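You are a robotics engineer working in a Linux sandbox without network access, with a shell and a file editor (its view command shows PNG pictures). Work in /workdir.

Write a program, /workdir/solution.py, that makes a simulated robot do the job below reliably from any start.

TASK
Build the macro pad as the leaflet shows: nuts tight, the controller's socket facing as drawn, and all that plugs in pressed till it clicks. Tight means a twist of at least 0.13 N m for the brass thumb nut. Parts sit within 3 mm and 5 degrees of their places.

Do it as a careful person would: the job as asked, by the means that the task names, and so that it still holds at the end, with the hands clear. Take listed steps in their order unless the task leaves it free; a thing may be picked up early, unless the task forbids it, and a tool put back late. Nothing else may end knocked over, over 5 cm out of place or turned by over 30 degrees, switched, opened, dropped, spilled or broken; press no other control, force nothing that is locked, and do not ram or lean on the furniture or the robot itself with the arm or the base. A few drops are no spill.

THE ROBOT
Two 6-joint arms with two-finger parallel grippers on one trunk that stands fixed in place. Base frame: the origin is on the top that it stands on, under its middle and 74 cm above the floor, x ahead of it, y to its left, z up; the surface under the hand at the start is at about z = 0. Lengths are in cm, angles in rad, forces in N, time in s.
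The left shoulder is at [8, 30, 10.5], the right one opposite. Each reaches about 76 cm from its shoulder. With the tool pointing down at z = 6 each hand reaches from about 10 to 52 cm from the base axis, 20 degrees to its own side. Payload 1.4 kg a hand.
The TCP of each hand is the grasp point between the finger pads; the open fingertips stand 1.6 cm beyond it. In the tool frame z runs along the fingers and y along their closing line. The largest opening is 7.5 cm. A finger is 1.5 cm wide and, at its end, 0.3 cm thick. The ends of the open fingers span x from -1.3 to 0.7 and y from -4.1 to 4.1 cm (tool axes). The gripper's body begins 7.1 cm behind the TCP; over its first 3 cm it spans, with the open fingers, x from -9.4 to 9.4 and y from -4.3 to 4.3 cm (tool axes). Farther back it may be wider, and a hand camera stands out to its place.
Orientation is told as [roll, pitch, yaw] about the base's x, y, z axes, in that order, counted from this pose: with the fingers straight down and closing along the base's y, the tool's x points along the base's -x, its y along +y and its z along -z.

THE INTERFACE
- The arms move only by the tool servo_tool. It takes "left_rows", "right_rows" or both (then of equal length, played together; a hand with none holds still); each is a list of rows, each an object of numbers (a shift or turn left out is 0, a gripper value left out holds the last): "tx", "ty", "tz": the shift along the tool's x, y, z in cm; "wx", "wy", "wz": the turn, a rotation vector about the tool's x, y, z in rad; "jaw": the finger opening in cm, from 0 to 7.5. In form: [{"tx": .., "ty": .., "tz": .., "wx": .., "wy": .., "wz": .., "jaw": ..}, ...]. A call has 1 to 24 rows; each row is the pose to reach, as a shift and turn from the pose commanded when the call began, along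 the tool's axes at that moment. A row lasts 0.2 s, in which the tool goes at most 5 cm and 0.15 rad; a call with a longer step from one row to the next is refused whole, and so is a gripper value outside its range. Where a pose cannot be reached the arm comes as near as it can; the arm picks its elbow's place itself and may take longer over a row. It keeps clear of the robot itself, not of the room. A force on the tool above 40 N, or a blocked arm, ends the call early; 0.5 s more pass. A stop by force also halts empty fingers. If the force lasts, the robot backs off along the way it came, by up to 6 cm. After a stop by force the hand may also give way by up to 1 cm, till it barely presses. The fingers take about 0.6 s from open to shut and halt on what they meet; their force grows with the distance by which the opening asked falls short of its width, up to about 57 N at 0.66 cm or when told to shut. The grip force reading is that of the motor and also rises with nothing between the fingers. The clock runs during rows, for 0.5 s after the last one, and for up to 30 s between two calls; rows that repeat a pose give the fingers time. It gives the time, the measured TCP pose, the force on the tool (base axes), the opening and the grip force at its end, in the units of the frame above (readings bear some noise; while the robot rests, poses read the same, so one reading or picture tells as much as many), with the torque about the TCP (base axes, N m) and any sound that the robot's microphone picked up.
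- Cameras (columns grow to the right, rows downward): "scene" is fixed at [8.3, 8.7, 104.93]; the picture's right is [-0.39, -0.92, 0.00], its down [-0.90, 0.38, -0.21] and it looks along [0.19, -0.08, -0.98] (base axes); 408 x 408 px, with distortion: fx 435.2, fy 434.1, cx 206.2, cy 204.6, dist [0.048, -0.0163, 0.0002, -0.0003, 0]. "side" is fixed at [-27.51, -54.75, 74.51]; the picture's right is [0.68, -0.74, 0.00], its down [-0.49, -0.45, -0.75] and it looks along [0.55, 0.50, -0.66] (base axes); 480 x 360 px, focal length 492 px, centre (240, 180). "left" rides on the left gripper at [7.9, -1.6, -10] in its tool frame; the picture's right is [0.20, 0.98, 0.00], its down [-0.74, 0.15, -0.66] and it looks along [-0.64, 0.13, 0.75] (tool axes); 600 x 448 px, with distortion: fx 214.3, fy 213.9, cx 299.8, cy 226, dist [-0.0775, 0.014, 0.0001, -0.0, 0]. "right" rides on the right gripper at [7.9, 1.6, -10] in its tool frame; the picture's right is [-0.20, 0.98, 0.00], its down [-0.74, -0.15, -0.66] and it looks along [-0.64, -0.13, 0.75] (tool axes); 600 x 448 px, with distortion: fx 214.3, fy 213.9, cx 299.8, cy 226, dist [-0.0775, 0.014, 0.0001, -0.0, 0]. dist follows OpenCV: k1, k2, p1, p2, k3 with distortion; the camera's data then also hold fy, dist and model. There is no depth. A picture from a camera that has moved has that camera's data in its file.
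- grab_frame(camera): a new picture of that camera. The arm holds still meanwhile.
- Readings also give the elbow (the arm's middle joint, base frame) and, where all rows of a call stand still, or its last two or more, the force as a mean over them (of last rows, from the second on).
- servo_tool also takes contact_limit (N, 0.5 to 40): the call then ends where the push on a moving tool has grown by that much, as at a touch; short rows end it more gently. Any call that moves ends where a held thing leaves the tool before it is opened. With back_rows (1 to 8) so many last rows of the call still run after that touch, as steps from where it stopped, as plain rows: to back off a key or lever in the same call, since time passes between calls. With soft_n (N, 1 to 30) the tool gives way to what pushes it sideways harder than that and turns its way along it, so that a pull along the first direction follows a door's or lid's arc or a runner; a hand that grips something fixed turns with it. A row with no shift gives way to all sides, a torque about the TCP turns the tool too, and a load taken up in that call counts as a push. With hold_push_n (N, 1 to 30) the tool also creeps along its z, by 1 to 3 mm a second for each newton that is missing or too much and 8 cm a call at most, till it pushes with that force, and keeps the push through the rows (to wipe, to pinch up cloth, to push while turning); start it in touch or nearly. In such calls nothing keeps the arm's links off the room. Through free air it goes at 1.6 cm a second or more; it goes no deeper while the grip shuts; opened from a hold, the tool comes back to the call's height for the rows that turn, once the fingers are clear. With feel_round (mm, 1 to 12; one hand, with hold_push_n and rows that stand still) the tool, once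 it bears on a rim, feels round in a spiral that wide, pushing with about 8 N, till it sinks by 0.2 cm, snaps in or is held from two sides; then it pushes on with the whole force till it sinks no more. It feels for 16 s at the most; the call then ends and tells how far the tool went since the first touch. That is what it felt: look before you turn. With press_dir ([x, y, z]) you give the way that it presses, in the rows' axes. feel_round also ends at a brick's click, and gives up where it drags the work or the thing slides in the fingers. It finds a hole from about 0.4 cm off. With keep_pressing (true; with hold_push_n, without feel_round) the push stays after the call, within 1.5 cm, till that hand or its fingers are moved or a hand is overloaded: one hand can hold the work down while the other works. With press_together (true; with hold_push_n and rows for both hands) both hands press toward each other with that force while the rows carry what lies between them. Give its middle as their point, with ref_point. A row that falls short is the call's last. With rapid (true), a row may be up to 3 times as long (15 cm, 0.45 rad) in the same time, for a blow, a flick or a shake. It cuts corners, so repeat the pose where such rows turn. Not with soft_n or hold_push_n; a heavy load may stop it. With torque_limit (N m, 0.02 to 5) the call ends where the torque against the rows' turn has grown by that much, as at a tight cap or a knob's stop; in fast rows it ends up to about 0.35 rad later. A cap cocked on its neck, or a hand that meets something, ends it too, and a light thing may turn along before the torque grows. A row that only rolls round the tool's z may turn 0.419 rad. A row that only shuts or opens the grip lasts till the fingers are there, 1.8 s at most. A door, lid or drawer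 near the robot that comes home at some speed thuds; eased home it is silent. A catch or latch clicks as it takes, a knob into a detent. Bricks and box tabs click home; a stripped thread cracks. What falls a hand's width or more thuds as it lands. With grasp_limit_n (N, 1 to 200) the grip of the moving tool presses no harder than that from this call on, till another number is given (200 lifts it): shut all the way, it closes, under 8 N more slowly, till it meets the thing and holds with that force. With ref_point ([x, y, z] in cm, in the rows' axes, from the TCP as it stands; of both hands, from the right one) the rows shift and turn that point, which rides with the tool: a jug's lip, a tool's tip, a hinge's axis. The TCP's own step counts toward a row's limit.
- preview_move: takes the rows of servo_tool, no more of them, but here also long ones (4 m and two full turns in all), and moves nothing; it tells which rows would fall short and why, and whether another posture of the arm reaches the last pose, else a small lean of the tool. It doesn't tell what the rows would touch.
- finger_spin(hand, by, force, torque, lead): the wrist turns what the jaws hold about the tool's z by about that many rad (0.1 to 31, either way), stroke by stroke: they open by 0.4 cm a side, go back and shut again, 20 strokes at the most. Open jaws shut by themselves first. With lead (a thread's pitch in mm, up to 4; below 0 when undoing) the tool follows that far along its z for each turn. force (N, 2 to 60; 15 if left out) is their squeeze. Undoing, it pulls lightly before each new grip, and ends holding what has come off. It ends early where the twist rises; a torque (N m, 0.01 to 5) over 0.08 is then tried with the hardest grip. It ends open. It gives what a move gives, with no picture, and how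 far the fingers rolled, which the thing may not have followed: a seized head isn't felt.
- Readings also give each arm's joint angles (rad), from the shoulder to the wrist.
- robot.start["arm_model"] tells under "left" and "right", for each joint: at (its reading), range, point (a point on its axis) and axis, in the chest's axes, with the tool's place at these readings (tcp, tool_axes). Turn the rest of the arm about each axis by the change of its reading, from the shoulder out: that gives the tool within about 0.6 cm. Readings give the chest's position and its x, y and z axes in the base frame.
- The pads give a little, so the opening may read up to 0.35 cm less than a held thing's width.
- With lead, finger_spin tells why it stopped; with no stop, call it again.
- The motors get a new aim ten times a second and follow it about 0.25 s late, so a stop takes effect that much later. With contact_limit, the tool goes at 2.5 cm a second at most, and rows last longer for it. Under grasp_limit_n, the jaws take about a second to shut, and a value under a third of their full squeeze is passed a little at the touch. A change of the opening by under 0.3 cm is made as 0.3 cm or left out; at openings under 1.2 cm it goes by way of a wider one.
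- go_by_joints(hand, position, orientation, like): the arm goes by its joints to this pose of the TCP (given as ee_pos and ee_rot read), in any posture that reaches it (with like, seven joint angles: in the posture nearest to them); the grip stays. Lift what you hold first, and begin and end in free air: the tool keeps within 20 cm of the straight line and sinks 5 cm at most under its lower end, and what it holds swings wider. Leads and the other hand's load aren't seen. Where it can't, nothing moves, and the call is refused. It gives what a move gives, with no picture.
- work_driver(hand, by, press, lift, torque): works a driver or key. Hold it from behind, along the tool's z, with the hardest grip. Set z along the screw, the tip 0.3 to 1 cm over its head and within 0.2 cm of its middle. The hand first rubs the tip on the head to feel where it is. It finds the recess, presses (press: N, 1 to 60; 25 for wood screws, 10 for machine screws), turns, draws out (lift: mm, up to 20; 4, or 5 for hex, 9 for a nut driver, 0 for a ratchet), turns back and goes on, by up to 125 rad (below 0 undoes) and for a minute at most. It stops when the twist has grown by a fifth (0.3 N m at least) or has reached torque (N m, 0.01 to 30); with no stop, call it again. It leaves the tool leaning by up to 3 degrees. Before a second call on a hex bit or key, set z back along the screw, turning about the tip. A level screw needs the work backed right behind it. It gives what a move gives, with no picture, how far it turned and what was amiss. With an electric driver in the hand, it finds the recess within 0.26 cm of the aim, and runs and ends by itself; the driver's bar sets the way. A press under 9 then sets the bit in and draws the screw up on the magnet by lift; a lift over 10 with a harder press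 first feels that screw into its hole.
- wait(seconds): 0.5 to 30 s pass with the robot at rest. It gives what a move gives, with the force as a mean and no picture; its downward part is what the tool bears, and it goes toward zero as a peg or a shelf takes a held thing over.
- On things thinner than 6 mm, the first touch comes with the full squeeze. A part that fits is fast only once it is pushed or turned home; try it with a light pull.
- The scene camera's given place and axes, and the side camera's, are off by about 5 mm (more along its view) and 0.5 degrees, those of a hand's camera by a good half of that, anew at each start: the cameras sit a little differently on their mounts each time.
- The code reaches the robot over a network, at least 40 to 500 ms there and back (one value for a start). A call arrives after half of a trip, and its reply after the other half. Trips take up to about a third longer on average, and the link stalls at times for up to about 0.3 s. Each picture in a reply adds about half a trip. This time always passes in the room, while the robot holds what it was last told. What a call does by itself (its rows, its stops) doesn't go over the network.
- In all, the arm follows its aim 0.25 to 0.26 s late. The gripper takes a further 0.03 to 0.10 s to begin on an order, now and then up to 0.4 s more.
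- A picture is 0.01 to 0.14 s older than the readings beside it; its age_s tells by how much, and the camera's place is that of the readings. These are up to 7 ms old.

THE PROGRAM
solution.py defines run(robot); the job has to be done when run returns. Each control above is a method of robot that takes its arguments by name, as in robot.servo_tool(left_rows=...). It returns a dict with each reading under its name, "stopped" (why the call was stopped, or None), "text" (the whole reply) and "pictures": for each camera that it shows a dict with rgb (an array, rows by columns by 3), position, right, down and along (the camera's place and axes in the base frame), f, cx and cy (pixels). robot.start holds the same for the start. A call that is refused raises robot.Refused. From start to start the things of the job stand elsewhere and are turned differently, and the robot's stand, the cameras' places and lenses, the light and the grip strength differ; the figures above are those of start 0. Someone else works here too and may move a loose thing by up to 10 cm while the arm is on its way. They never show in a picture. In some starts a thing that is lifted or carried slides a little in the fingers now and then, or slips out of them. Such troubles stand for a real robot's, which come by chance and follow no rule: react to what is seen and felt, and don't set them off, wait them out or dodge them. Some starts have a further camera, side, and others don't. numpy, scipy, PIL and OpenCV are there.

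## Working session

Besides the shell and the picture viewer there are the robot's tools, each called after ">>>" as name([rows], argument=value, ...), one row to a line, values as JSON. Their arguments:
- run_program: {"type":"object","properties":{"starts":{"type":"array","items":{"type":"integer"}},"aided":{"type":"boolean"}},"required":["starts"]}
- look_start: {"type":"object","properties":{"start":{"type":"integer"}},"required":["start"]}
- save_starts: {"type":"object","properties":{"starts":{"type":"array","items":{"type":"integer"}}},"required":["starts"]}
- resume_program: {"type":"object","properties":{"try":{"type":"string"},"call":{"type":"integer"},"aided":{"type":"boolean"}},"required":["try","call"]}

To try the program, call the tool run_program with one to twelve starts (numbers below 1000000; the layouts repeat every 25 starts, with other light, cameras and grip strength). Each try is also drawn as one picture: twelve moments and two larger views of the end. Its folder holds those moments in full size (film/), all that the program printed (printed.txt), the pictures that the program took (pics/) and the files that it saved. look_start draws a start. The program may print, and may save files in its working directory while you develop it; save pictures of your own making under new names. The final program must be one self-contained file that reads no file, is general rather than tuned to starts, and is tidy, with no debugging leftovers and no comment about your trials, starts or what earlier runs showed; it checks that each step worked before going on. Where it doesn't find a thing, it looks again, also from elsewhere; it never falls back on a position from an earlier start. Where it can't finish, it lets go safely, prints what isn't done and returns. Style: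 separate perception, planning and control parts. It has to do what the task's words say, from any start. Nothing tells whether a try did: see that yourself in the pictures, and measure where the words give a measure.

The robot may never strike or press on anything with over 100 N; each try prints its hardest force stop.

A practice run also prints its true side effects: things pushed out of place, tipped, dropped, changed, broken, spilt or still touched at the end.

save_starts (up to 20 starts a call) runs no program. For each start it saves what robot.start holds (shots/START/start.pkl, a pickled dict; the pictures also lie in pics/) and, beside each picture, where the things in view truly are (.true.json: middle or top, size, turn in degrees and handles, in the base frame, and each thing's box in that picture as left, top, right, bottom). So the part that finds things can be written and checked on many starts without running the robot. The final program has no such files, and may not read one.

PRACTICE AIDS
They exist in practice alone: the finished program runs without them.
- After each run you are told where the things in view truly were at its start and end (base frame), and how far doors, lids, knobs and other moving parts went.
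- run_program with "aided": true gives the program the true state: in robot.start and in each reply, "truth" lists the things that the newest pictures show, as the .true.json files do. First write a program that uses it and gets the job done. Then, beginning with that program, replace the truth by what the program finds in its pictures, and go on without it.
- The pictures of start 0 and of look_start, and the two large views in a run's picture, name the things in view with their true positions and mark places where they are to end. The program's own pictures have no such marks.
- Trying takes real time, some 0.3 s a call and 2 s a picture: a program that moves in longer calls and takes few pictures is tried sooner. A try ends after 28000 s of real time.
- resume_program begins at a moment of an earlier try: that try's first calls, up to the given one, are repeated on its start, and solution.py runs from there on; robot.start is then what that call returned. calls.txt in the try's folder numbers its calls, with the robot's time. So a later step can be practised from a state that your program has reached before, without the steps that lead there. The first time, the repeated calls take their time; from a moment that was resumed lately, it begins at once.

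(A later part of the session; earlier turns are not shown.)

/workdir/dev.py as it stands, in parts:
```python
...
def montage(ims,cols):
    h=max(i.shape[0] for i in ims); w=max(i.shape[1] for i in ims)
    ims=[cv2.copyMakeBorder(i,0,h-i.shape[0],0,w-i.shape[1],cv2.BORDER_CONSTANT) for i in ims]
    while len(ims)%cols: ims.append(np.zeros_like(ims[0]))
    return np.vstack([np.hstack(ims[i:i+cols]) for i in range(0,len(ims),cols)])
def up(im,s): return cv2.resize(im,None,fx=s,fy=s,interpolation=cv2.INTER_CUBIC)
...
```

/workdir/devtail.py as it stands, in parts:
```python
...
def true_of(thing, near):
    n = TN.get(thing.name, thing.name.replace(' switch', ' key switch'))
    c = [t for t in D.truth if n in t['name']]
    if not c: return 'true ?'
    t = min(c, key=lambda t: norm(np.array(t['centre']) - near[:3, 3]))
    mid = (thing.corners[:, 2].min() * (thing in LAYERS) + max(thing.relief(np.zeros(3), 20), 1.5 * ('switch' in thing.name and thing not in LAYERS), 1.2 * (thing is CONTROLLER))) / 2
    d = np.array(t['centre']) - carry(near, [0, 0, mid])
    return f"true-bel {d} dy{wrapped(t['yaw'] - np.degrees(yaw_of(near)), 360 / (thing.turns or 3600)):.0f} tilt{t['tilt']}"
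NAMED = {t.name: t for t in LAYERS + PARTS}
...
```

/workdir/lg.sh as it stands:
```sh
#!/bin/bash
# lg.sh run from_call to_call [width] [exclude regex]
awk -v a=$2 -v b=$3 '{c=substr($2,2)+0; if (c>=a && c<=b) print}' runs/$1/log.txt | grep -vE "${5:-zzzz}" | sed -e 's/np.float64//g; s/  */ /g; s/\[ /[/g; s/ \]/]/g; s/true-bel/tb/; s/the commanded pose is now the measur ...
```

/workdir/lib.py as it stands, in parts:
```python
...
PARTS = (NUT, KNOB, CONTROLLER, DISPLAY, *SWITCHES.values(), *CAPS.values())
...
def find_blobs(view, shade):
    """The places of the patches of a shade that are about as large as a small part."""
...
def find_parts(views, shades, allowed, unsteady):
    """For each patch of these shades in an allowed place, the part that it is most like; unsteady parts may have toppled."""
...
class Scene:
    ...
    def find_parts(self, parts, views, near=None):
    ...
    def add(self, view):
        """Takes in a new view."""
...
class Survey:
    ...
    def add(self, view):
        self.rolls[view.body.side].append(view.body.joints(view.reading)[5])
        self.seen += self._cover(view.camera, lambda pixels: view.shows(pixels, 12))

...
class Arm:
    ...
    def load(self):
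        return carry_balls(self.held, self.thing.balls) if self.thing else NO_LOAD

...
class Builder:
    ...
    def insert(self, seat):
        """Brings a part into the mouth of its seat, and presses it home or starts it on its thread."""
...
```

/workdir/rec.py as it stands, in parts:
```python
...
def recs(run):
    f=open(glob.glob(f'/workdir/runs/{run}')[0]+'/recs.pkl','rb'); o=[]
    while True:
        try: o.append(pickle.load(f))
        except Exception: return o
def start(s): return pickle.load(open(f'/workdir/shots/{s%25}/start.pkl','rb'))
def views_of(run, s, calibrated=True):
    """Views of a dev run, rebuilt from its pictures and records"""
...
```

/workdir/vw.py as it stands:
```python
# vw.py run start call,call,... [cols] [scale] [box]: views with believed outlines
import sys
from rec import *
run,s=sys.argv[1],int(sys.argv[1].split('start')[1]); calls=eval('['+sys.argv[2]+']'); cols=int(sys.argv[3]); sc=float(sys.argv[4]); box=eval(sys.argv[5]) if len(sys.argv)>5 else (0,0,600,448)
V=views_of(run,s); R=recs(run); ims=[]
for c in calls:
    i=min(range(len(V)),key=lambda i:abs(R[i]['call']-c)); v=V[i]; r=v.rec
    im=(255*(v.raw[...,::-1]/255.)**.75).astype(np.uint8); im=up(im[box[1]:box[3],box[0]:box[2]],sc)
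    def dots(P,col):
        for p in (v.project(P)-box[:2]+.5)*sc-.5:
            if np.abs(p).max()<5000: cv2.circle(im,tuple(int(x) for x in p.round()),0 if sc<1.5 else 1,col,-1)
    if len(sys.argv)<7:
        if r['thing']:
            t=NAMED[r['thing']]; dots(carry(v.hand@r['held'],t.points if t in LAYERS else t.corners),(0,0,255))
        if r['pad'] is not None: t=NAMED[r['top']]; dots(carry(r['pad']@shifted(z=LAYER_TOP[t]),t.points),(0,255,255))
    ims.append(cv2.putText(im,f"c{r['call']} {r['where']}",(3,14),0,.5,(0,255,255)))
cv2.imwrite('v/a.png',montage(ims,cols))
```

```bash
cd /workdir && grep -n "finds\|table " runs/059_start40/log.txt | cut -c1-700; ls shots/15 shots/15/pics; python3 - <<'E'
import json,glob
for s in range(25):
    T={}
    for f in glob.glob(f'/workdir/shots/{s}/pics/*.true.json'):
        d=json.load(open(f))
        d = d if isinstance(d,list) else d.get('things',d)
        for t in d: T[(t['name'],tuple(t['centre']))]=t
    if s==15:
        for k in sorted(T): print(k)
    tf=[k for k in T if 'top frame' in k[0]]
    kit=[k for k in T if any(w in k[0] for w in ('keycap','key switch','nut','knob','controller','display','spacer','cork','circuit','switch plate','macro pad base'))]
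    if tf: print(s, tf[0][1], 'max y of kit', max((round(k[1][1],1),k[0]) for k in kit), len(kit))
E
```

```text
3:  73.2 c35 table -66.0 9 leaflet 49.0
5:  73.2 c35 finds red keycap 0.96 [ 34. -29.]; knob 0.96 [ 18. -32.]; yellow switch 0.95 [ 13. -42.]; yellow keycap 0.95 [ 24. -22.]; green switch 0.95 [ 27. -38.]; blue keycap 0.94 [34. -7.]; red switch 0.92 [ 46. -27.]; nut 0.92 [30. -8.]; nut 0.87 [ 26. -33.]; controller 0.87 [ 20. -50.]; display 0.86 [ 7. -9.]; blue switch 0.79 [ 21. -36.]; knob 0.73 [24. -7.];
86: 433.9 c260 table -66.0 9 leaflet 49.0
88: 433.9 c260 finds yellow keycap 0.98 [ 24. -22.]; yellow switch 0.98 [ 13. -42.]; knob 0.96 [ 18. -32.]; red keycap 0.96 [ 34. -29.]; green switch 0.95 [ 27. -38.]; nut 0.93 [ 25. -33.]; blue switch 0.91 [ 21. -37.]; red switch 0.90 [ 46. -27.]; display 0.86 [ 7. -9.]; controller 0.82 [ 19. -50.]; blue keycap 0.80 [34. -7.]; nut 0.76 [30. -8.];
shots/15:
pics
start.pkl

shots/15/pics:
000_left.json
000_left.png
000_left.true.json
000_right.json
000_right.png
000_right.true.json
000_scene.json
000_scene.png
000_scene.true.json
000_side.json
000_side.png
000_side.true.json
0 (39.6, 15.5, 1.4) max y of kit (13.0, 'macro pad switch plate') 15
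1 (39.6, -14.5, 1.4) max y of kit (-10.4, 'red keycap') 15
2 (39.6, 5.5, 1.4) max y of kit (8.0, 'red keycap') 15
3 (39.6, 5.5, 1.4) max y of kit (12.7, 'red keycap') 15
4 (37.2, -15.1, 1.4) max y of kit (-5.5, 'green keycap') 15
5 (39.1, 15.2, 1.4) max y of kit (15.5, 'macro pad switch plate') 15
6 (39.6, 5.5, 1.4) max y of kit (13.1, 'blue controller board') 15
7 (38.1, -4.9, 1.4) max y of kit (-4.5, 'macro pad switch plate') 15
8 (38.3, 16.2, 1.4) max y of kit (19.5, 'brass thumb nut') 15
9 (38.2, 5.0, 1.4) max y of kit (5.9, 'small display') 15
10 (41.7, -4.9, 1.4) max y of kit (-7.4, 'macro pad switch plate') 15
11 (40.8, -15.5, 1.4) max y of kit (-10.8, 'brass thumb nut') 15
12 (39.0, 4.8, 1.4) max y of kit (5.5, 'macro pad switch plate') 15
13 (39.6, 5.5, 1.4) max y of kit (15.3, 'brass thumb nut') 15
14 (39.6, 15.5, 1.4) max y of kit (18.1, 'brass thumb nut') 15
('blue controller board', (19.4, -50.3, 0.6))
('blue key switch', (20.6, -36.5, 0.8))
('brass thumb nut', (25.4, -33.2, 0.7))
('brass thumb nut', (29.7, -8.2, 0.7))
('cork sheet', (40.1, -27.4, 1.3))
('green circuit board', (26.5, -50.8, 2.3))
('green key switch', (26.9, -37.7, 0.8))
('macro pad base', (15.8, -17.2, 1.6))
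('macro pad switch plate', (24.2, -4.5, 1.4))
('orange top frame', (41.1, -4.6, 1.4))
('red key switch', (46.3, -26.9, 0.8))
('red keycap', (33.5, -28.6, 0.6))
('small display', (6.8, -9.4, 0.5))
('white spacer', (37.2, -51.4, 0.8))
('yellow key switch', (13.0, -42.1, 0.8))
('yellow keycap', (23.8, -22.5, 0.6))
15 (41.1, -4.6, 1.4) max y of kit (-4.5, 'macro pad switch plate') 15
16 (39.5, -19.0, 1.4) max y of kit (-18.8, 'macro pad switch plate') 15
17 (39.6, -14.5, 1.4) max y of kit (-6.7, 'brass thumb nut') 15
18 (42.4, 15.9, 0.8) max y of kit (23.1, 'yellow keycap') 15
19 (39.6, 5.5, 1.4) max y of kit (11.5, 'yellow keycap') 15
20 (43.1, -18.9, 0.8) max y of kit (-19.6, 'macro pad switch plate') 15
21 (39.6, 5.5, 1.4) max y of kit (9.7, 'yellow keycap') 15
22 (36.4, 15.6, 0.8) max y of kit (15.2, 'macro pad switch plate') 15
23 (39.6, 5.5, 1.4) max y of kit (8.5, 'small display') 15
24 (37.8, 15.3, 0.8) max y of kit (13.8, 'red keycap') 15
```

```bash
cd /workdir && python3 - <<'E'
from rec import *
import json
S=start(15); p=S['pictures']['scene']
im=p['rgb'][...,::-1].copy(); im=cv2.resize(im,None,fx=2.5,fy=2.5,interpolation=cv2.INTER_CUBIC)
cv2.imwrite('v/a.png',im)
E
grep -n "green keycap" runs/059_start40/log.txt | cut -c1-200
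```

```text
316:1381.4 c838 ===== 20 plug in the green keycap (real 2953 s, cpu 44)
318:1458.9 c871 search green keycap 15 views: None
319:1458.9 c871 TROUBLE the green keycap is not to be seen ['attempt', 'insert', 'fetch', 'uncover', 'locate']
321:1540.9 c905 search green keycap 15 views: None
322:1540.9 c905 TROUBLE the green keycap is not to be seen ['attempt', 'insert', 'fetch', 'uncover', 'locate']
324:1612.4 c937 search green keycap 15 views: None
325:1612.4 c937 TROUBLE the green keycap is not to be seen ['attempt', 'insert', 'fetch', 'uncover', 'locate']
327:1699.7 c973 search green keycap 16 views: None
328:1699.7 c973 TROUBLE the green keycap is not to be seen ['attempt', 'insert', 'fetch', 'uncover', 'locate']
330:1787.1 c1008 search green keycap 15 views: None
331:1787.1 c1008 TROUBLE the green keycap is not to be seen ['attempt', 'insert', 'fetch', 'uncover', 'locate']
```

View /workdir/v/a.png

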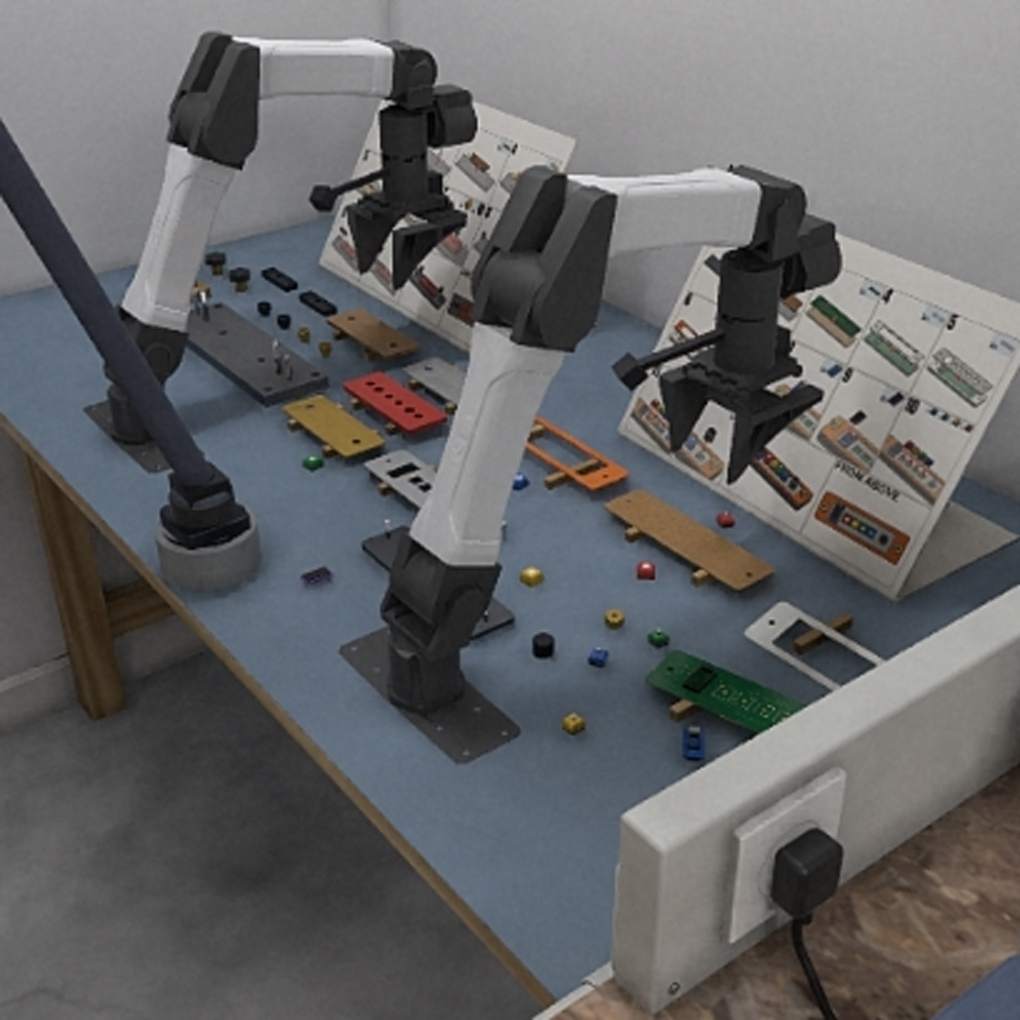

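```bash
cd /workdir && python3 - <<'E'
from rec import *
import json
# for all layouts: positions of all coloured blobs from scene camera
S=start(15); p=S['pictures']['scene']
print({k:v for k,v in p.items() if k!='rgb'})
def ray(p,px):
    d=np.array(p['along'])+(px[0]-p['cx'])/p['f']*np.array(p['right'])+(px[1]-p['cy'])/p['f']*np.array(p['down'])
    o=np.array(p['position']); return o+d*(0.6-o[2])/d[2]
for px in [(313,462),(520,481),(316,576),(646,570)]:
    print(ray(p,np.array(px)/2.5-0.3))
B=load('059_start40',20) if 0 else None
V=views_of('059_start40',40)
for i in range(0,16):
    v=V[i]; b=find_blobs(v,'green'); print(i,v.body.side,b[b[:,1]>-5].round(1).tolist())
E
```

```text
{'position': array([ -45.08, -110.22,   79.38]), 'right': array([ 0.8, -0.6,  0. ]), 'down': array([-0.32, -0.42, -0.85]), 'along': array([ 0.51,  0.67, -0.53]), 'f': 545.2, 'cx': 206.2, 'cy': 204.6, 'fy': 543.8, 'dist': array([ 0.05, -0.02,  0.  , -0.  ,  0.  ]), 'model': 'radial', 'age_s': 0.09}
[18.59 12.3   0.6 ]
[35.   -5.53  0.6 ]
[ 7.25 -7.93  0.6 ]
[ 34.5 -27.3   0.6]
0 left [[18.0, 10.8, 0.8]]
1 left [[18.4, 9.1, 0.8]]
2 left [[18.2, 9.9, 0.8]]
3 left []
4 left [[18.1, 10.1, 0.8]]
5 right []
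6 right [[17.3, 10.0, 0.8]]
7 right []
8 right []
9 right []
10 right []
11 right [[17.4, 8.5, 0.8]]
12 right [[17.4, 12.1, 0.8]]
13 right []
14 right [[17.9, 8.0, 0.8]]
15 right []
```

```bash
cd /workdir && ls -d runs/0[3-6]* | tr '\n' ' '; cat > tmp/t2.py <<'E'
import sys; sys.path.insert(0,'/workdir')
from rec import *
import re, os
done=set()
for d in sorted(glob.glob('/workdir/runs/0*_start*'),reverse=True):
    s=int(d.split('start')[1]); run=os.path.basename(d)
    if s%25 in done or not os.path.exists(d+'/recs.pkl') or not os.path.exists(d+'/pics'): continue
    L=open(d+'/log.txt').read(); m=re.findall(r'table (\S+) (\S+) leaflet',L)
    if len(m)<2 or '===== 0' not in L: continue
    try:
        V=views_of(run,s); R=recs(run); views=[V[i] for i in range(len(V)) if R[i]['step']==7]
    except Exception as e: print(run,e); continue
    done.add(s%25); ke=float(m[0][1])
    shades=sorted({p.shades[0] for p in PARTS})
    F=find_parts(views,shades,lambda x,y:(x>-3)&(x<50)&(y>ke-5)&(y<ke+25),[])
    print(run,s%25,'kit_end',ke,[(f.part.name,round(f.score,2),round(f.frame[0,3]),round(f.frame[1,3]-ke)) for f in sorted(F,key=lambda f:f.frame[1,3])],flush=True)
E
timeout 560 python3 tmp/t2.py
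```

```text
runs/030_start0 runs/030_start12 runs/030_start6 runs/031_start0 runs/031_start12 runs/031_start6 runs/032_start6 runs/033_start1 runs/033_start15 runs/033_start16 runs/033_start17 runs/033_start18 runs/033_start6 runs/034_start16 runs/035_start1 runs/035_start12 runs/035_start19 runs/035_start20 runs/035_start4 runs/035_start8 runs/036_start1 runs/037_start19 runs/038_start12 runs/038_start19 runs/038_start21 runs/038_start22 runs/038_start23 runs/038_start24 runs/038_start3 runs/038_start4 runs/038_start6 runs/038_start8 runs/039_start0 runs/039_start12 runs/039_start19 runs/039_start21 runs/039_start22 runs/039_start24 runs/039_start3 runs/039_start4 runs/040_start10 runs/040_start16 runs/040_start21 runs/040_start4 runs/040_start7 runs/040_start9 runs/041_start4 runs/041_start9 runs/042_start0 runs/042_start1 runs/042_start10 runs/042_start13 runs/042_start16 runs/042_start17 runs/042_start2 runs/042_start21 runs/042_start23 runs/042_start4 runs/042_start6 runs/042_start9 runs/043_start4 runs/043_start9 runs/044_start23 runs/045_start23 runs/046_start11 runs/046_start12 runs/046_start13 runs/046_start2 runs/046_start21 runs/046_start23 runs/046_start3 runs/046_start4 runs/046_start5 runs/046_start7 runs/046_start8 runs/046_start9 runs/047_start4 runs/048_start4 runs/049_start4 runs/050_start4 runs/051_start3 runs/052_start4 runs/053_start4 runs/054_start4 runs/055_start4 runs/056_start4 runs/057_start4 runs/058_start4 runs/059_start31 runs/059_start35 runs/059_start39 runs/059_start40 runs/059_start41 runs/059_start42 runs/059_start43 runs/059_start44 runs/059_start45 runs/059_start47 runs/059_start49 runs/059_start51 runs/060_start39 runs/061_start39 059_start51 1 kit_end -1.0 []
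059_start49 24 kit_end 29.0 []
059_start47 22 kit_end 30.0 []
059_start44 19 kit_end 19.0 []
059_start43 18 kit_end 30.0 []
059_start41 16 kit_end -5.0 []
059_start40 15 kit_end 9.0 [('green keycap', np.float64(0.92), 18, 1)]
059_start39 14 kit_end 30.0 []
059_start35 10 kit_end 9.0 []
059_start31 6 kit_end 20.0 []
046_start9 9 kit_end 19.0 []
046_start8 8 kit_end 30.0 []
046_start7 7 kit_end 9.0 []
046_start5 5 kit_end 29.0 []
046_start4 4 kit_end -1.0 [('green keycap', np.float64(0.91), 16, -5)]
046_start23 23 kit_end 20.0 [('nut', np.float64(0.67), 34, 25)]
046_start21 21 kit_end 20.0 []
046_start2 2 kit_end 20.0 []
046_start13 13 kit_end 20.0 []
046_start12 12 kit_end 19.0 []
046_start11 11 kit_end -2.0 []
042_start17 17 kit_end -1.0 []
042_start0 0 kit_end 30.0 []
```

```bash
cd /workdir && ./lg.sh 059_start42 100 200 230 | head -50; echo; ./lg.sh 059_start45 60 200 230 | head -60
```

```text
 176.9 c101 in hand ok 67/68 [0.1 -0. 0.05 0.32 -0.61 -0.25] tb [0.26 0.33 0.04] dy-0 tilt1
 176.9 c101 taken w1.06 gf58.1 F[0.1, 0.7, -0.5] held [-0.01 -0. -0.11 -0.32 -0.61 0.25] tb [0.25 0.34 0.04] dy-0 tilt1
 184.8 c104 in hand ok 69/69 [0.08 0.03 -0.02 0.32 0.52 0.34] tb [0.07 -0.12 0.03] dy0 tilt1
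 184.8 c104 pad 92/93 good=True [0.01 -0. -0.09 0.04]
 195.3 c109 wiggle [0.19 0.08 -0.77 0.17 -0.81 0.1] w1.06 gf58.6 F[-0.4, -0.5, -0.6]
 196.4 c111 in hand ok 69/69 [0.19 0.03 -0.01 0.65 0.17 0.25] tb [0.19 -0.07 0.02] dy-0 tilt1
 196.4 c111 thread True (0, 0) [0.18 0.12 1.12 -0.37 -0.62 -0.26] w1.06 gf57.8 F[0.3, -0.7, -0.3]
 200.4 c115 laid True 79/86 [-0.02 0.15 0.1 -0.2 0.12 -0.23] tb [0.07 0.11 0.12] dy-0 tilt0
 200.4 c115 ===== 4 lay the spacer (real 388 s, cpu 19)
 200.4 c115 take spacer [42.41 -62.32 0.86] y92 t14.5 right cost 3.9 yaw 180 at [0.07 0.09 0.8] pitch 18 fit=True touch=True
 208.0 c118 confirm [-0.16 -0.01 0.03 0.19 -0.08 -0.6] tb [-0.01 0.38 0.01] dy-0 tilt14 []
 214.2 c125 TROUBLE something beside the spacer is in the fingers' way ['lay', 'lower', 'fetch', 'take', 'close_on']
 214.2 c125 fingers [42.88 -62.44 3.06] y91 t167.4 w6.64 gf0.0 F[2.0, -0.5, 10.5]
 215.5 c127 take spacer [42.4 -62.36 0.85] y92 t14.6 right cost 7.0 yaw 180 at [4.8 0.09 0.74] pitch 15 fit=True touch=True
 218.1 c129 confirm [0.28 0.08 0.13 -0.19 -0.04 -0.29] tb [-0.13 0.19 -0.1] dy-0 tilt14 []
 224.2 c136 TROUBLE something beside the spacer is in the fingers' way ['lay', 'lower', 'fetch', 'take', 'close_on']
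 224.2 c136 fingers [42.59 -57.35 2.87] y91 t178.5 w6.64 gf0.0 F[2.1, -1.4, 6.1]
 225.5 c138 take spacer [42.36 -62.32 0.88] y92 t14.7 right cost 4.3 yaw 180 at [1.67 0.09 0.78] pitch 19 fit=True touch=True
 228.1 c140 confirm [0.12 -0.02 0.05 -0.34 -0.08 -0.85] tb [-0.06 0.2 -0.03] dy-1 tilt14 []
 232.1 c144 TROUBLE something beside the spacer is in the fingers' way ['lay', 'lower', 'fetch', 'take', 'close_on']
 232.1 c144 fingers [42.73 -60.5 3.09] y90 t166.8 w6.64 gf0.1 F[1.7, -0.5, 7.0]
 233.3 c146 take spacer [42.34 -62.28 0.9] y91 t14.7 right cost 4.7 yaw 180 at [-1.53 0.09 0.74] pitch 19 fit=True touch=True
 235.6 c148 confirm [0.03 0.08 0.01 0.39 -0.24 -0.76] tb [-0.04 0.36 -0.04] dy-1 tilt14 []
 242.2 c155 TROUBLE something beside the spacer is in the fingers' way ['lay', 'lower', 'fetch', 'take', 'close_on']
 242.2 c155 fingers [42.61 -63.81 3.1] y90 t167.1 w6.64 gf0.0 F[2.8, 0.7, 6.4]
 243.4 c157 take spacer [42.3 -62.27 0.91] y91 t14.7 right cost 4.8 yaw 180 at [3.27 0.09 0.78] pitch 19 fit=True touch=True
 245.9 c159 confirm [0.23 0.18 -0.05 -0.1 -0.22 -0.69] tb [-0.08 0.25 -0.02] dy-0 tilt14 []
 252.3 c166 TROUBLE something beside the spacer is in the fingers' way ['lay', 'lower', 'fetch', 'take', 'close_on']
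 252.3 c166 fingers [42.51 -58.84 3.05] y90 t167.4 w6.66 gf0.1 F[1.8, -0.4, 9.9]
 252.3 c166 GAVE UP
 256.4 c169 end real 482 s

 121.5 c60 laid True 130/133 [-0.23 -0.07 -0.01 -0.57 0.12 0.12] tb [-0. 0.22 0.01] dy-0 tilt0
 121.5 c60 ===== 3 lay the circuit board (real 231 s, cpu 17)
 121.5 c60 take circuit board [25.12 -73.93 0.82] y-176 t15.4 right cost 6.6 yaw 0 at [-1.6 -0.08 0.74] pitch 15 fit=True touch=True
 126.2 c62 confirm [0.13 0.09 -0.07 -1.69 -0.09 0.07] tb [-0.11 0.17 0.19] dy0 tilt15 []
 133.2 c68 TROUBLE something beside the circuit board is in the fingers' way ['lay', 'lower', 'fetch', 'take', 'close_on']
 133.2 c68 fingers [26.6 -74.48 2.82] y3 t179.6 w6.55 gf0.0 F[-0.1, -2.2, 6.8]
 134.9 c70 take circuit board [25.07 -73.95 0.76] y-176 t15.5 right cost 10.9 yaw 0 at [-3.2 -0.08 0.81] pitch 16 fit=True touch=True
 137.7 c72 confirm [-0.06 -0.41 -0.06 -2.17 -0.31 0.96] tb [-0.23 0.01 0.11] dy-1 tilt17 []
 156.5 c84 TROUBLE the fingers have missed the circuit board ['lay', 'lower', 'fetch', 'take', 'close_on']
 156.5 c84 fingers [28.11 -71.68 1.65] y5 t173.8 w1.3 gf13.1 F[-1.6, 5.7, 2.3]
 160.1 c87 take circuit board [25.07 -73.9 0.76] y-176 t15.6 right cost 11.1 yaw 0 at [-4.8 -0.08 0.81] pitch 16 fit=True touch=True
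 163.0 c89 confirm NO tb [-0.18 3.95 1.25] dy-4 tilt81 []
 163.0 c89 search circuit board 1 views: None
 172.6 c93 tour 2 views
 172.6 c93 search circuit board 2 views: [25.15 -69.33 6.2] y179 t24.6 tb [-0.27 -0.49 -4.14] dy1 tilt81
 172.6 c93 take circuit board [25.15 -69.33 6.2] y179 t24.6 right cost 4.3 yaw 180 at [-0.02 0.04 -0.17] pitch 27 fit=True touch=False
 177.3 c95 confirm NO tb [-0.27 -0.49 -4.14] dy1 tilt81 []
 177.3 c95 search circuit board 1 views: None
 184.5 c99 tour 2 views
 184.5 c99 search circuit board 2 views: [25.17 -71.05 2.76] y180 t82.5 tb [-0.27 -0.06 0.02] dy0 tilt81
 184.5 c99 SHOVE circuit board [25.17 -71.05 2.76] y180 t82.5 0.6 right [array([25.24, -73.17, 1.86]), array([25.15, -70.42, 1.86])] [-0.07 2. -0.]
 194.2 c102 confirm NO tb [-0.27 -0.06 0.02] dy0 tilt81 []
 194.2 c102 shoved tb [-0.27 -0.06 0.02] dy0 tilt81
 194.2 c102 search circuit board 1 views: None
 203.8 c106 tour 2 views
 203.8 c106 search circuit board 2 views: [25.14 -71.15 2.52] y-180 t81.5 tb [-0.23 0.04 0.24] dy-0 tilt81
 203.8 c106 SHOVE circuit board [25.14 -71.15 2.52] y-180 t81.5 0.5 right [array([25.17, -73.31, 1.86]), array([25.13, -70.56, 1.86])] [-0.03 2. -0.]
 211.4 c108 confirm NO tb [-0.23 0.04 0.24] dy-0 tilt81 []
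 211.4 c108 shoved tb [-0.23 0.04 0.24] dy-0 tilt81
 211.4 c108 search circuit board 1 views: None
 221.0 c112 tour 2 views
 221.0 c112 search circuit board 2 views: [24.95 -71.17 2.56] y-180 t81.9 tb [-0.04 0.06 0.21] dy-0 tilt81
 221.0 c112 SHOVE circuit board [24.95 -71.17 2.56] y-180 t81.9 0.5 right [array([24.84, -73.31, 1.86]), array([24.98, -70.56, 1.86])] [0.1 2. -0.]
 229.7 c115 confirm NO tb [-0.04 0.06 0.21] dy-0 tilt81 []
 229.7 c115 shoved tb [-0.04 0.06 0.21] dy-0 tilt81
 229.7 c115 search circuit board 1 views: None
 236.5 c119 tour 2 views
 236.5 c119 search circuit board 2 views: None
 287.2 c142 tour 11 views
 287.2 c142 search circuit board 11 views: None
 287.2 c142 TROUBLE the circuit board is not to be seen ['lay', 'lower', 'fetch', 'uncover', 'locate']
 287.2 c142 search circuit board 1 views: None
 299.3 c146 tour 2 views
 299.3 c146 search circuit board 2 views: [24.98 -72.96 0.65] y0 t7.9 tb [-0.08 2.89 1.34] dy180 tilt81
 299.3 c146 take circuit board [24.98 -72.96 0.65] y0 t7.9 right cost 2.1 yaw 180 at [0. 0.09 0.91] pitch 8 fit=True touch=True
 309.1 c149 confirm NO tb [-0.08 2.89 1.34] dy180 tilt81 []
 309.1 c149 search circuit board 1 views: None
 316.0 c153 tour 2 views
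 316.0 c153 search circuit board 2 views: None
 360.6 c175 tour 11 views
 360.6 c175 search circuit board 11 views: None
 360.6 c175 TROUBLE the circuit board is not to be seen ['lay', 'lower', 'fetch', 'uncover', 'locate']
 360.6 c175 search circuit board 1 views: None
 370.9 c179 tour 2 views
 370.9 c179 search circuit board 2 views: None
```

```bash
cd /workdir && python3 - <<'E'
from rec import *
ims=[]
for run,s,calls in (('059_start42',42,(118,129,127)),('059_start45',45,(62,72,89))):
    V=views_of(run,s); R=recs(run)
    for c in calls[:2]:
        i=min(range(len(V)),key=lambda i:abs(R[i]['call']-c)); v=V[i]
        im=(255*(v.raw[...,::-1]/255.)**.7).astype(np.uint8)[100:448,60:540]
        ims.append(cv2.putText(up(im,1.5),f"{run} c{R[i]['call']}",(3,14),0,.5,(0,255,255)))
cv2.imwrite('v/a.png',montage(ims,2))
E
```

```text
(no output)
```

View /workdir/v/a.png

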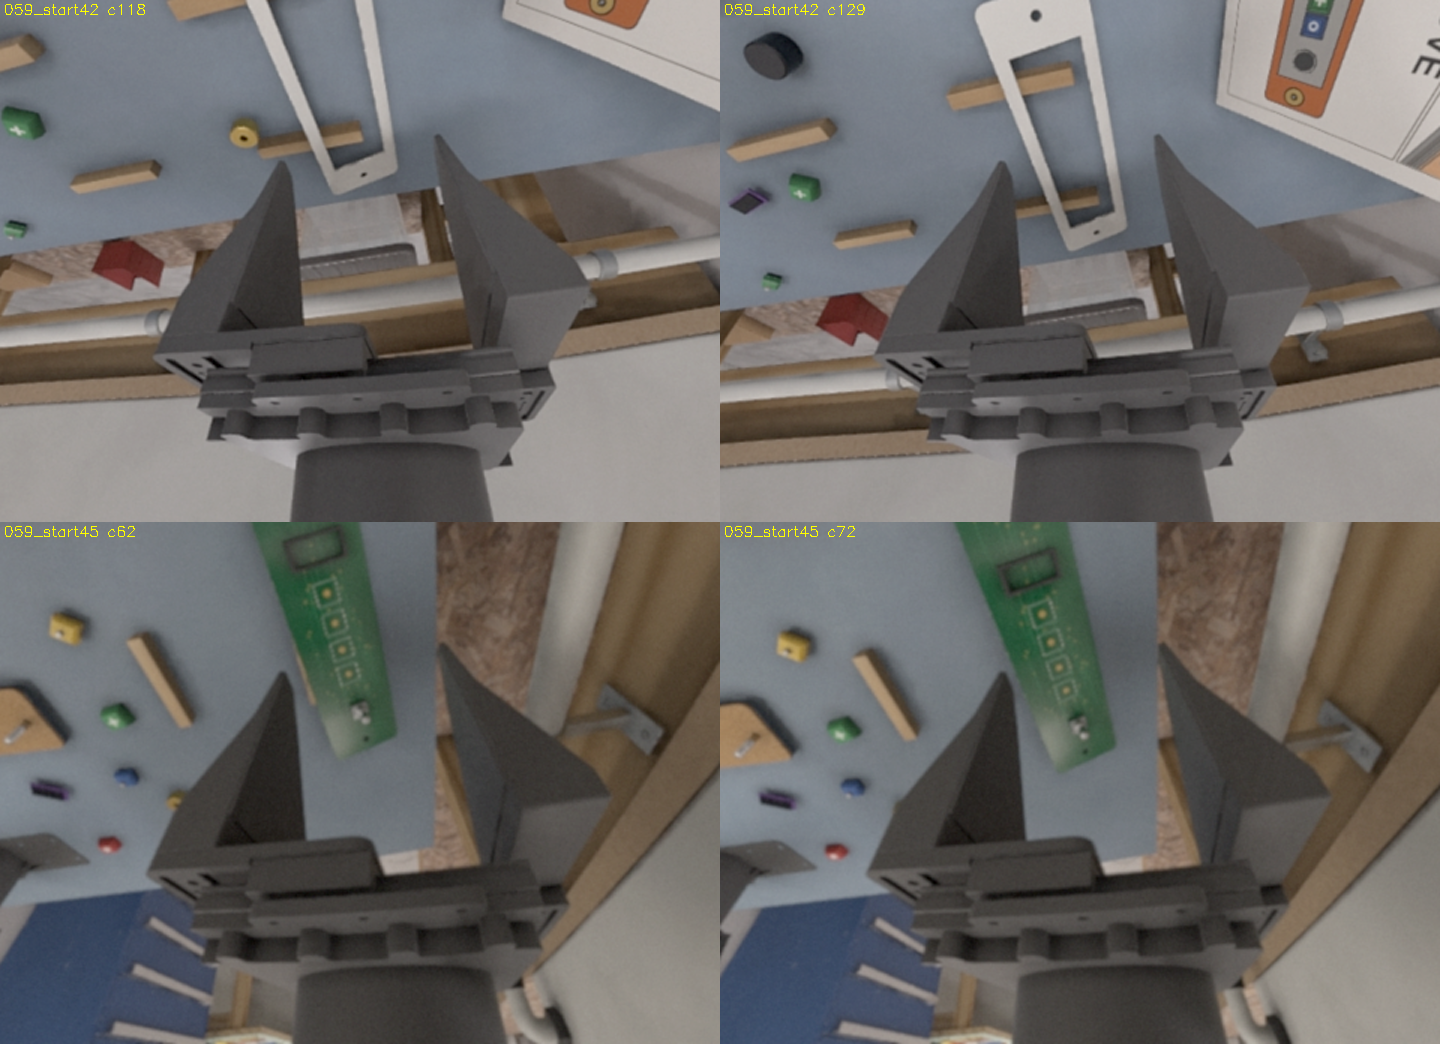

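```bash
cd /workdir && grep -n "===== 22" runs/059_start51/log.txt; awk '/===== 22/{f=1} f' runs/059_start51/log.txt | sed -e 's/np.float64//g; s/  */ /g; s/\[ /[/g; s/ \]/]/g; s/true-bel/tb/' | cut -c1-260 | head -50; grep -E "table|finds" runs/059_start51/log.txt | cut -c1-400; grep -h -A12 "===== 22" runs/033_start1/log.txt runs/036_start1/log.txt runs/042_start1/log.txt | sed -e 's/np.float64//g; s/  */ /g; s/\[ /[/g; s/ \]/]/g; s/true-bel/tb/' | cut -c1-200
```

```text
332:1066.2 c743 ===== 22 plug in the knob (real 2391 s, cpu 49)
1066.2 c743 ===== 22 plug in the knob (real 2391 s, cpu 49)
1066.2 c743 take knob [50.39 -65.44 0.] y1 t0.0 right cost 4.5 yaw 15 at [-0.97 -0.26 1.88] pitch 40 fit=False touch=False
1069.6 c744 ! ["right hand out of reach, approached as far as the arm can: row 12 (row 12: the arm can't take that pose from this posture; short by 0.9 cm and 0.017 rad)"]
1070.4 c746 confirm [-0.52 0.07 0. 0. 0. -0.] true ? ['ob 0.83']
1081.3 c758 shut w0.0 tips 0.21 moved 0.11
1081.3 c758 TROUBLE the fingers have missed the knob ['insert', 'fetch', 'put_aside', 'take', 'close_on']
1081.3 c758 fingers [48.83 -65.58 1.77] y-164 t140.0 w0.0 gf0.1 F[-0.1, 1.0, 0.9]
1083.7 c761 take knob [49.88 -65.39 0.] y7 t0.0 right cost 4.2 yaw -165 at [-0.79 -0.21 1.93] pitch 32 fit=False touch=False
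1085.8 c762 ! ["right hand out of reach, approached as far as the arm can: row 5 (row 5: the arm can't take that pose from this posture; short by 0.2 cm and 0.105 rad)"]
1086.6 c763 ! ["right hand out of reach, approached as far as the arm can: row 1 (row 1: the arm can't take that pose from this posture; short by 0.8 cm and 0.07 rad)"]
1087.7 c764 ! ["right hand out of reach, approached as far as the arm can: row 2 (row 2: the arm can't take that pose from this posture; short by 0.5 cm and 0.052 rad)"]
1088.7 c765 ! ["right hand out of reach, approached as far as the arm can: row 2 (row 2: the arm can't take that pose from this posture; short by 0.7 cm and 0.052 rad)"]
1089.7 c766 ! ["right hand out of reach, approached as far as the arm can: row 2 (row 2: the arm can't take that pose from this posture; short by 0.2 cm and 0.052 rad)"]
1090.8 c767 ! ["right hand out of reach, approached as far as the arm can: row 2 (row 2: the arm can't take that pose from this posture; short by 0.5 cm and 0.087 rad)"]
1091.5 c768 ! ["right hand out of reach, approached as far as the arm can: row 1 (row 1: the arm can't take that pose from this posture; short by 0.4 cm and 0.052 rad)"]
1092.3 c769 ! ["right hand out of reach, approached as far as the arm can: row 1 (row 1: the arm can't take that pose from this posture; short by 0.7 cm and 0.052 rad)"]
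1093.1 c770 ! ["right hand out of reach, approached as far as the arm can: row 1 (row 1: the arm can't take that pose from this posture; short by 0.3 cm and 0.07 rad)"]
1093.1 c770 TROUBLE the arm did not get there ['insert', 'fetch', 'put_aside', 'take', 'follow']
1093.1 c770 SWING [47.09 -64.84 6.94] y132 t156.1
1094.9 c771 swung 0.4464264356819758
1094.9 c771 take knob [49.88 -65.39 0.] y7 t0.0 right cost 5.0 yaw -165 at [-0.59 -0.16 1.96] pitch 23 fit=False touch=False
1099.2 c773 confirm NO true ? []
1100.3 c775 confirm NO true ? []
1101.4 c776 search knob 1 views: None
1113.6 c783 tour 3 views
1113.6 c783 search knob 3 views: [51.3 -64.76 0.] y5 t0.0 true ?
1113.6 c783 TROUBLE there is no way to move the knob ['<module>', 'attempt', 'insert', 'fetch', 'put_aside']
1113.6 c783 TROUBLE there is no way to move the knob ['<module>', 'attempt', 'insert', 'fetch', 'put_aside']
1113.6 c783 TROUBLE there is no way to move the knob ['<module>', 'attempt', 'insert', 'fetch', 'put_aside']
1113.6 c783 GAVE UP
1113.6 c783 DONE
1118.8 c784 end real 2460 s
  69.4 c35 table -76.0 -1 leaflet 50.0
  69.4 c35 finds yellow switch 0.98 [ 34. -42.]; yellow keycap 0.97 [ 32. -29.]; red keycap 0.97 [ 16. -10.]; knob 0.94 [ 51. -65.]; display 0.94 [ 31. -63.]; red switch 0.93 [ 29. -22.]; blue switch 0.93 [ 24. -62.]; green keycap 0.92 [ 56. -15.]; blue keycap 0.91 [ 47. -44.]; nut 0.91 [ 30. -34.]; green switch 0.89 [ 18. -41.]; nut 0.82 [ 31. -18.]; controller 0.68 [  6. -52.];
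 301.0 c184 table -76.0 -1 leaflet 50.0
 301.0 c184 finds yellow switch 0.99 [ 34. -42.]; yellow keycap 0.96 [ 32. -29.]; green keycap 0.96 [ 56. -15.]; red switch 0.94 [ 29. -22.]; display 0.92 [ 31. -63.]; blue keycap 0.92 [ 47. -44.]; red keycap 0.90 [ 16. -10.]; blue switch 0.90 [ 24. -62.]; controller 0.88 [  6. -52.]; nut 0.87 [ 30. -34.]; green switch 0.87 [ 18. -41.]; nut 0.83 [ 31. -18.]; knob 0.80 [ 50. -65.];
```

```bash
cd /workdir && cat src/20_kinematics.py
```

```text
# ================================================================ arm model

JOINTS = [0, 1, 3, 4, 5, 6]      # the third of the seven readings is a dummy


def angle_about(axis, start, end):
    start, end = start - axis * (axis @ start), end - axis * (axis @ end)
    return math.atan2(axis @ cross(start, end), start @ end)


class Chain:
    """Forward and inverse kinematics of one arm as its motors tell them."""

    def __init__(self, model, chest):
        self.rest = np.array(model["at"])[JOINTS]
        self.limits = np.array(model["range"])[JOINTS]
        self.axes = unit(np.array(model["axis"])[JOINTS])
        self.points = np.array(model["point"])[JOINTS] + chest
        axes = Rotation.from_matrix(np.array(model["tool_axes"]).T).as_matrix()
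        self.tool = pose(axes, np.array(model["tcp"]) + chest)
        self.wrist = self.points[5] + self.axes[5] * (self.axes[5] @ (self.points[4] - self.points[5]))
        self.foot = self.points[0][:2]

    def forward(self, joints):
        """The tool's pose, and each joint's axis and a point on it."""
        frame, axes, points = np.eye(4), [], []
        for axis, point, angle in zip(self.axes, self.points, joints - self.rest):
            axes.append(frame[:3, :3] @ axis)
            points.append(carry(frame, point))
            turn = rotation(axis * angle)
            frame = frame @ pose(turn, point - turn @ point)
        return frame @ self.tool, np.array(axes), np.array(points)

    def solve(self, target, stretch=False):
        """The elbow-up joint angles for a tool pose, limits aside; if it is too far, None or a stretched arm."""
        swing, hinge, _, _, nod, roll = self.axes
        base, shoulder, elbow, knuckle = self.points[:4]
        motion = target @ inverse(self.tool)
        wrist = carry(motion, self.wrist)
        q1 = angle_about(swing, self.wrist - base, wrist - base)
        back = rotation(-q1 * swing)
        wrist, turn = base + back @ (wrist - base), back @ motion[:3, :3]
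        side = hinge @ cross(nod, roll)
        q5 = (math.asin(np.clip(hinge @ turn @ roll, -1, 1)) - math.asin(hinge @ roll)) * np.sign(side)
        pitch = angle_about(hinge, rotation(q5 * nod) @ roll, turn @ roll)
        q6 = angle_about(roll, nod, rotation(-q5 * nod) @ rotation(-pitch * hinge) @ turn @ nod)
        span = wrist + rotation(pitch * hinge) @ (knuckle - self.wrist) - shoulder
        upper, fore = elbow - shoulder, knuckle - elbow
        cosine = (span @ span - upper @ upper - fore @ fore) / (2 * norm(upper) * norm(fore))
        if abs(cosine) > 1 and not stretch:
            return None
        q3 = math.acos(np.clip(cosine, -1, 1)) - angle_about(hinge, upper, fore)
        q2 = angle_about(hinge, upper + rotation(q3 * hinge) @ fore, span)
        joints = self.rest + [q1, q2, q3, pitch - q2 - q3, q5, q6]
        joints[[0, 5]] = wrapped(joints[[0, 5]])
        return joints

    def slack(self, joints):
        """How far each joint is from the nearer end of its range."""
        return np.minimum(joints - self.limits[:, 0], self.limits[:, 1] - joints)


class Body:
    """Where a hand and its camera truly are: the motors' readings with the errors found in pictures.

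    The errors are, six numbers each: the readings' origin, the joints' zeros, the joints' sag and
    the camera's mount.
    """

    SPREAD = np.r_[[1.5] * 3, [0.02] * 3, [0.02] * 3, 0.06, 0.04, 0.05, [0.005] * 6, [0.05] * 3, [0.005] * 3]
    MASSES = (1.0, 1.0, 0.5, 0.9)     # upper arm, forearm, wrist, hand (kg, roughly)
    FOOT_PLATE = (3.6, 10.0)          # half sizes

    def __init__(self, side, start):
        self.side = side
        self.chain = Chain(start["arm_model"][side], np.array(start["chest position"]))
        picture = start["pictures"][side]
        axes = Rotation.from_matrix(np.c_[picture["right"], picture["down"], picture["along"]])
        self.mount = inverse(read_pose(start, side)) @ pose(axes.as_matrix(), picture["position"])
        self.errors = np.zeros(len(self.SPREAD))

    def loads(self, joints):
        """The weight's torque on each joint (N m)."""
        tool, axes, points = self.chain.forward(joints)
        middles = [(points[1] + points[2]) / 2, (points[2] + points[3]) / 2, points[4], carry(tool, [-3, 0, -10])]
        torques = np.zeros(6)
        for last, middle, mass in zip((1, 2, 4, 5), middles, self.MASSES):
            torques[:last + 1] += (np.cross(middle - points, -UP * mass * 0.098) * axes).sum(1)[:last + 1]
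        return torques

    def _origin(self):
        foot = shifted(*self.chain.foot)
        return foot @ twisted(self.errors[:6]) @ inverse(foot)

    def camera_in_hand(self):
        return twisted(self.errors[18:]) @ self.mount

    def joints(self, reading):
        """The true joint angles at a reading of the tool's pose."""
        joints = self.chain.solve(self._origin() @ reading, stretch=True)
        return joints + self.errors[6:12] + self.errors[12:18] * self.loads(joints)

    def hand(self, reading):
        """The hand's true pose at a reading of the tool's pose."""
        return self.chain.forward(self.joints(reading))[0]

    def reading_for(self, hand):
        """What the tool's pose reads when the hand has this true pose."""
        joints = self.chain.solve(hand, stretch=True) - self.errors[6:12]
        unloaded = joints - self.errors[12:18] * self.loads(joints)
        unloaded = joints - self.errors[12:18] * self.loads(unloaded)
        return inverse(self._origin()) @ self.chain.forward(unloaded)[0]

    def slack(self, joints):
        """How far each joint is from the nearer end of its range, truly or by its reading."""
        true, read = self.chain.slack(joints), joints - self.errors[6:12]
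        if true.min() < 0.35:
            read = read - self.errors[12:18] * self.loads(joints)
        return np.minimum(true, self.chain.slack(read))

    def posture(self, hand, least_slack=0.04):
        """The true joint angles for a pose of the hand; None if it is out of reach."""
        joints = self.chain.solve(hand)
        return joints if joints is not None and self.slack(joints).min() > least_slack else None

    def leaning(self, hand, most=0.9):
        """The pose with the fingers leant outward as little as is needed to reach it with ease; None if that won't do."""
        outward, best, ease = unit(hand[:2, 3] - self.chain.foot), None, 0.02
        for lean in np.arange(0, most + 0.01, 0.05):
            leant = pose(rotation(lean * np.array([outward[1], -outward[0], 0])) @ hand[:3, :3], hand[:3, 3])
            joints = self.chain.solve(leant)
            slack = -1.0 if joints is None else self.slack(joints).min()
            if slack > 0.06:
                return leant
            if slack > ease + 0.005:
                best, ease = leant, slack
        return best

    def arm_balls(self, joints):
        """Balls (x, y, z, radius) that fill the arm from its foot to its forearm."""
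        _, _, points = self.chain.forward(joints)
        foot = np.r_[self.chain.foot, 3.0]
        links = ((foot, points[1], 3, 4.4), (points[1], points[2], 8, 3.8), (points[2], points[3], 8, 3.8))
        return np.array([np.r_[a + (b - a) * share, radius] for a, b, count, radius in links
                         for share in np.linspace(0, 1, count)])

    def foot_gap(self, points):
        """How far these points are from the plate on which the arm is mounted."""
        return np.linalg.norm(np.maximum(np.abs(points[..., :2] - self.chain.foot) - self.FOOT_PLATE, 0), axis=-1)

    def hand_balls(self, joints):
        """Balls that fill the wrist, the gripper's body and the camera."""
        tool, _, points = self.chain.forward(joints)
        lens, motor = self.mount[:3, 3], points[4] + 2.0 * unit(points[4] - carry(tool, [-4.4, 0, -16.6]))
        local = [(x, y, -8.7, 2.0) for x in (-7.6, -4.4, -1.2) for y in (-3, 0, 3)] + [(-4.4, 0, z, 3.6) for z in (-12, -16)]
        local += [(*(lens + [0.3, 0, -0.8]), 2.0), (4, lens[1], -12.5, 1.6), (1, lens[1], -14, 1.6)]
        local = np.array(local, float)
        local[:, :3] = carry(tool, local[:, :3])
        return np.vstack([local, np.r_[points[4], 4.2], np.r_[motor, 3.6], np.r_[points[3], 4.2], np.r_[(points[3] + points[4]) / 2, 4.2]])

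    def error_twists(self, reading):
        """How each error moves the camera: one column each, a shift at the origin and a turn."""
        joints = self.joints(reading)
        tool, axes, points = self.chain.forward(joints)
        hinges = np.vstack([np.cross(points, axes).T, axes.T])
        return np.hstack([adjoint(shifted(*self.chain.foot)), hinges, hinges * self.loads(joints), adjoint(tool)])


def read_pose(reply, side):
    turn = Rotation.from_euler("xyz", reply[side + "_ee_rot"]).as_matrix()
    return pose(turn @ TOOL_DOWN, reply[side + "_ee_pos"])
```

```bash
cd /workdir && python3 vw.py 059_start51 "746,773,775,783" 2 1.2 "(0,0,600,448)" x; python3 - <<'E'
from rec import *
R=recs('059_start51')
for r in R[-8:]: print(r['call'],r['where'],[ (t['name'],t['centre']) for t in r['truth'] if 'knob' in t['name']])
E
sed -n 740,765p runs/059_start51/calls.txt | cut -c1-200
```

```text
738 touch_rim []
746 inspect []
761 recover []
773 inspect []
775 inspect []
778 tour []
780 tour []
783 tour []
740 1062.7 s servo_tool
741 1064.0 s servo_tool
742 1065.0 s servo_tool
743 1066.2 s servo_tool
744 1069.6 s servo_tool
745 1070.4 s servo_tool
746 1070.4 s grab_frame
747 1070.8 s preview_move
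748 1071.8 s servo_tool
749 1072.6 s servo_tool
750 1073.5 s servo_tool
751 1074.3 s servo_tool
752 1075.0 s servo_tool
753 1076.2 s servo_tool
754 1077.0 s servo_tool
755 1077.8 s servo_tool
756 1078.7 s servo_tool
757 1080.5 s servo_tool
758 1081.3 s servo_tool
759 1082.3 s servo_tool
760 1083.7 s servo_tool
761 1083.8 s grab_frame
762 1085.8 s servo_tool
763 1086.6 s servo_tool
764 1087.7 s servo_tool
765 1088.7 s servo_tool
```

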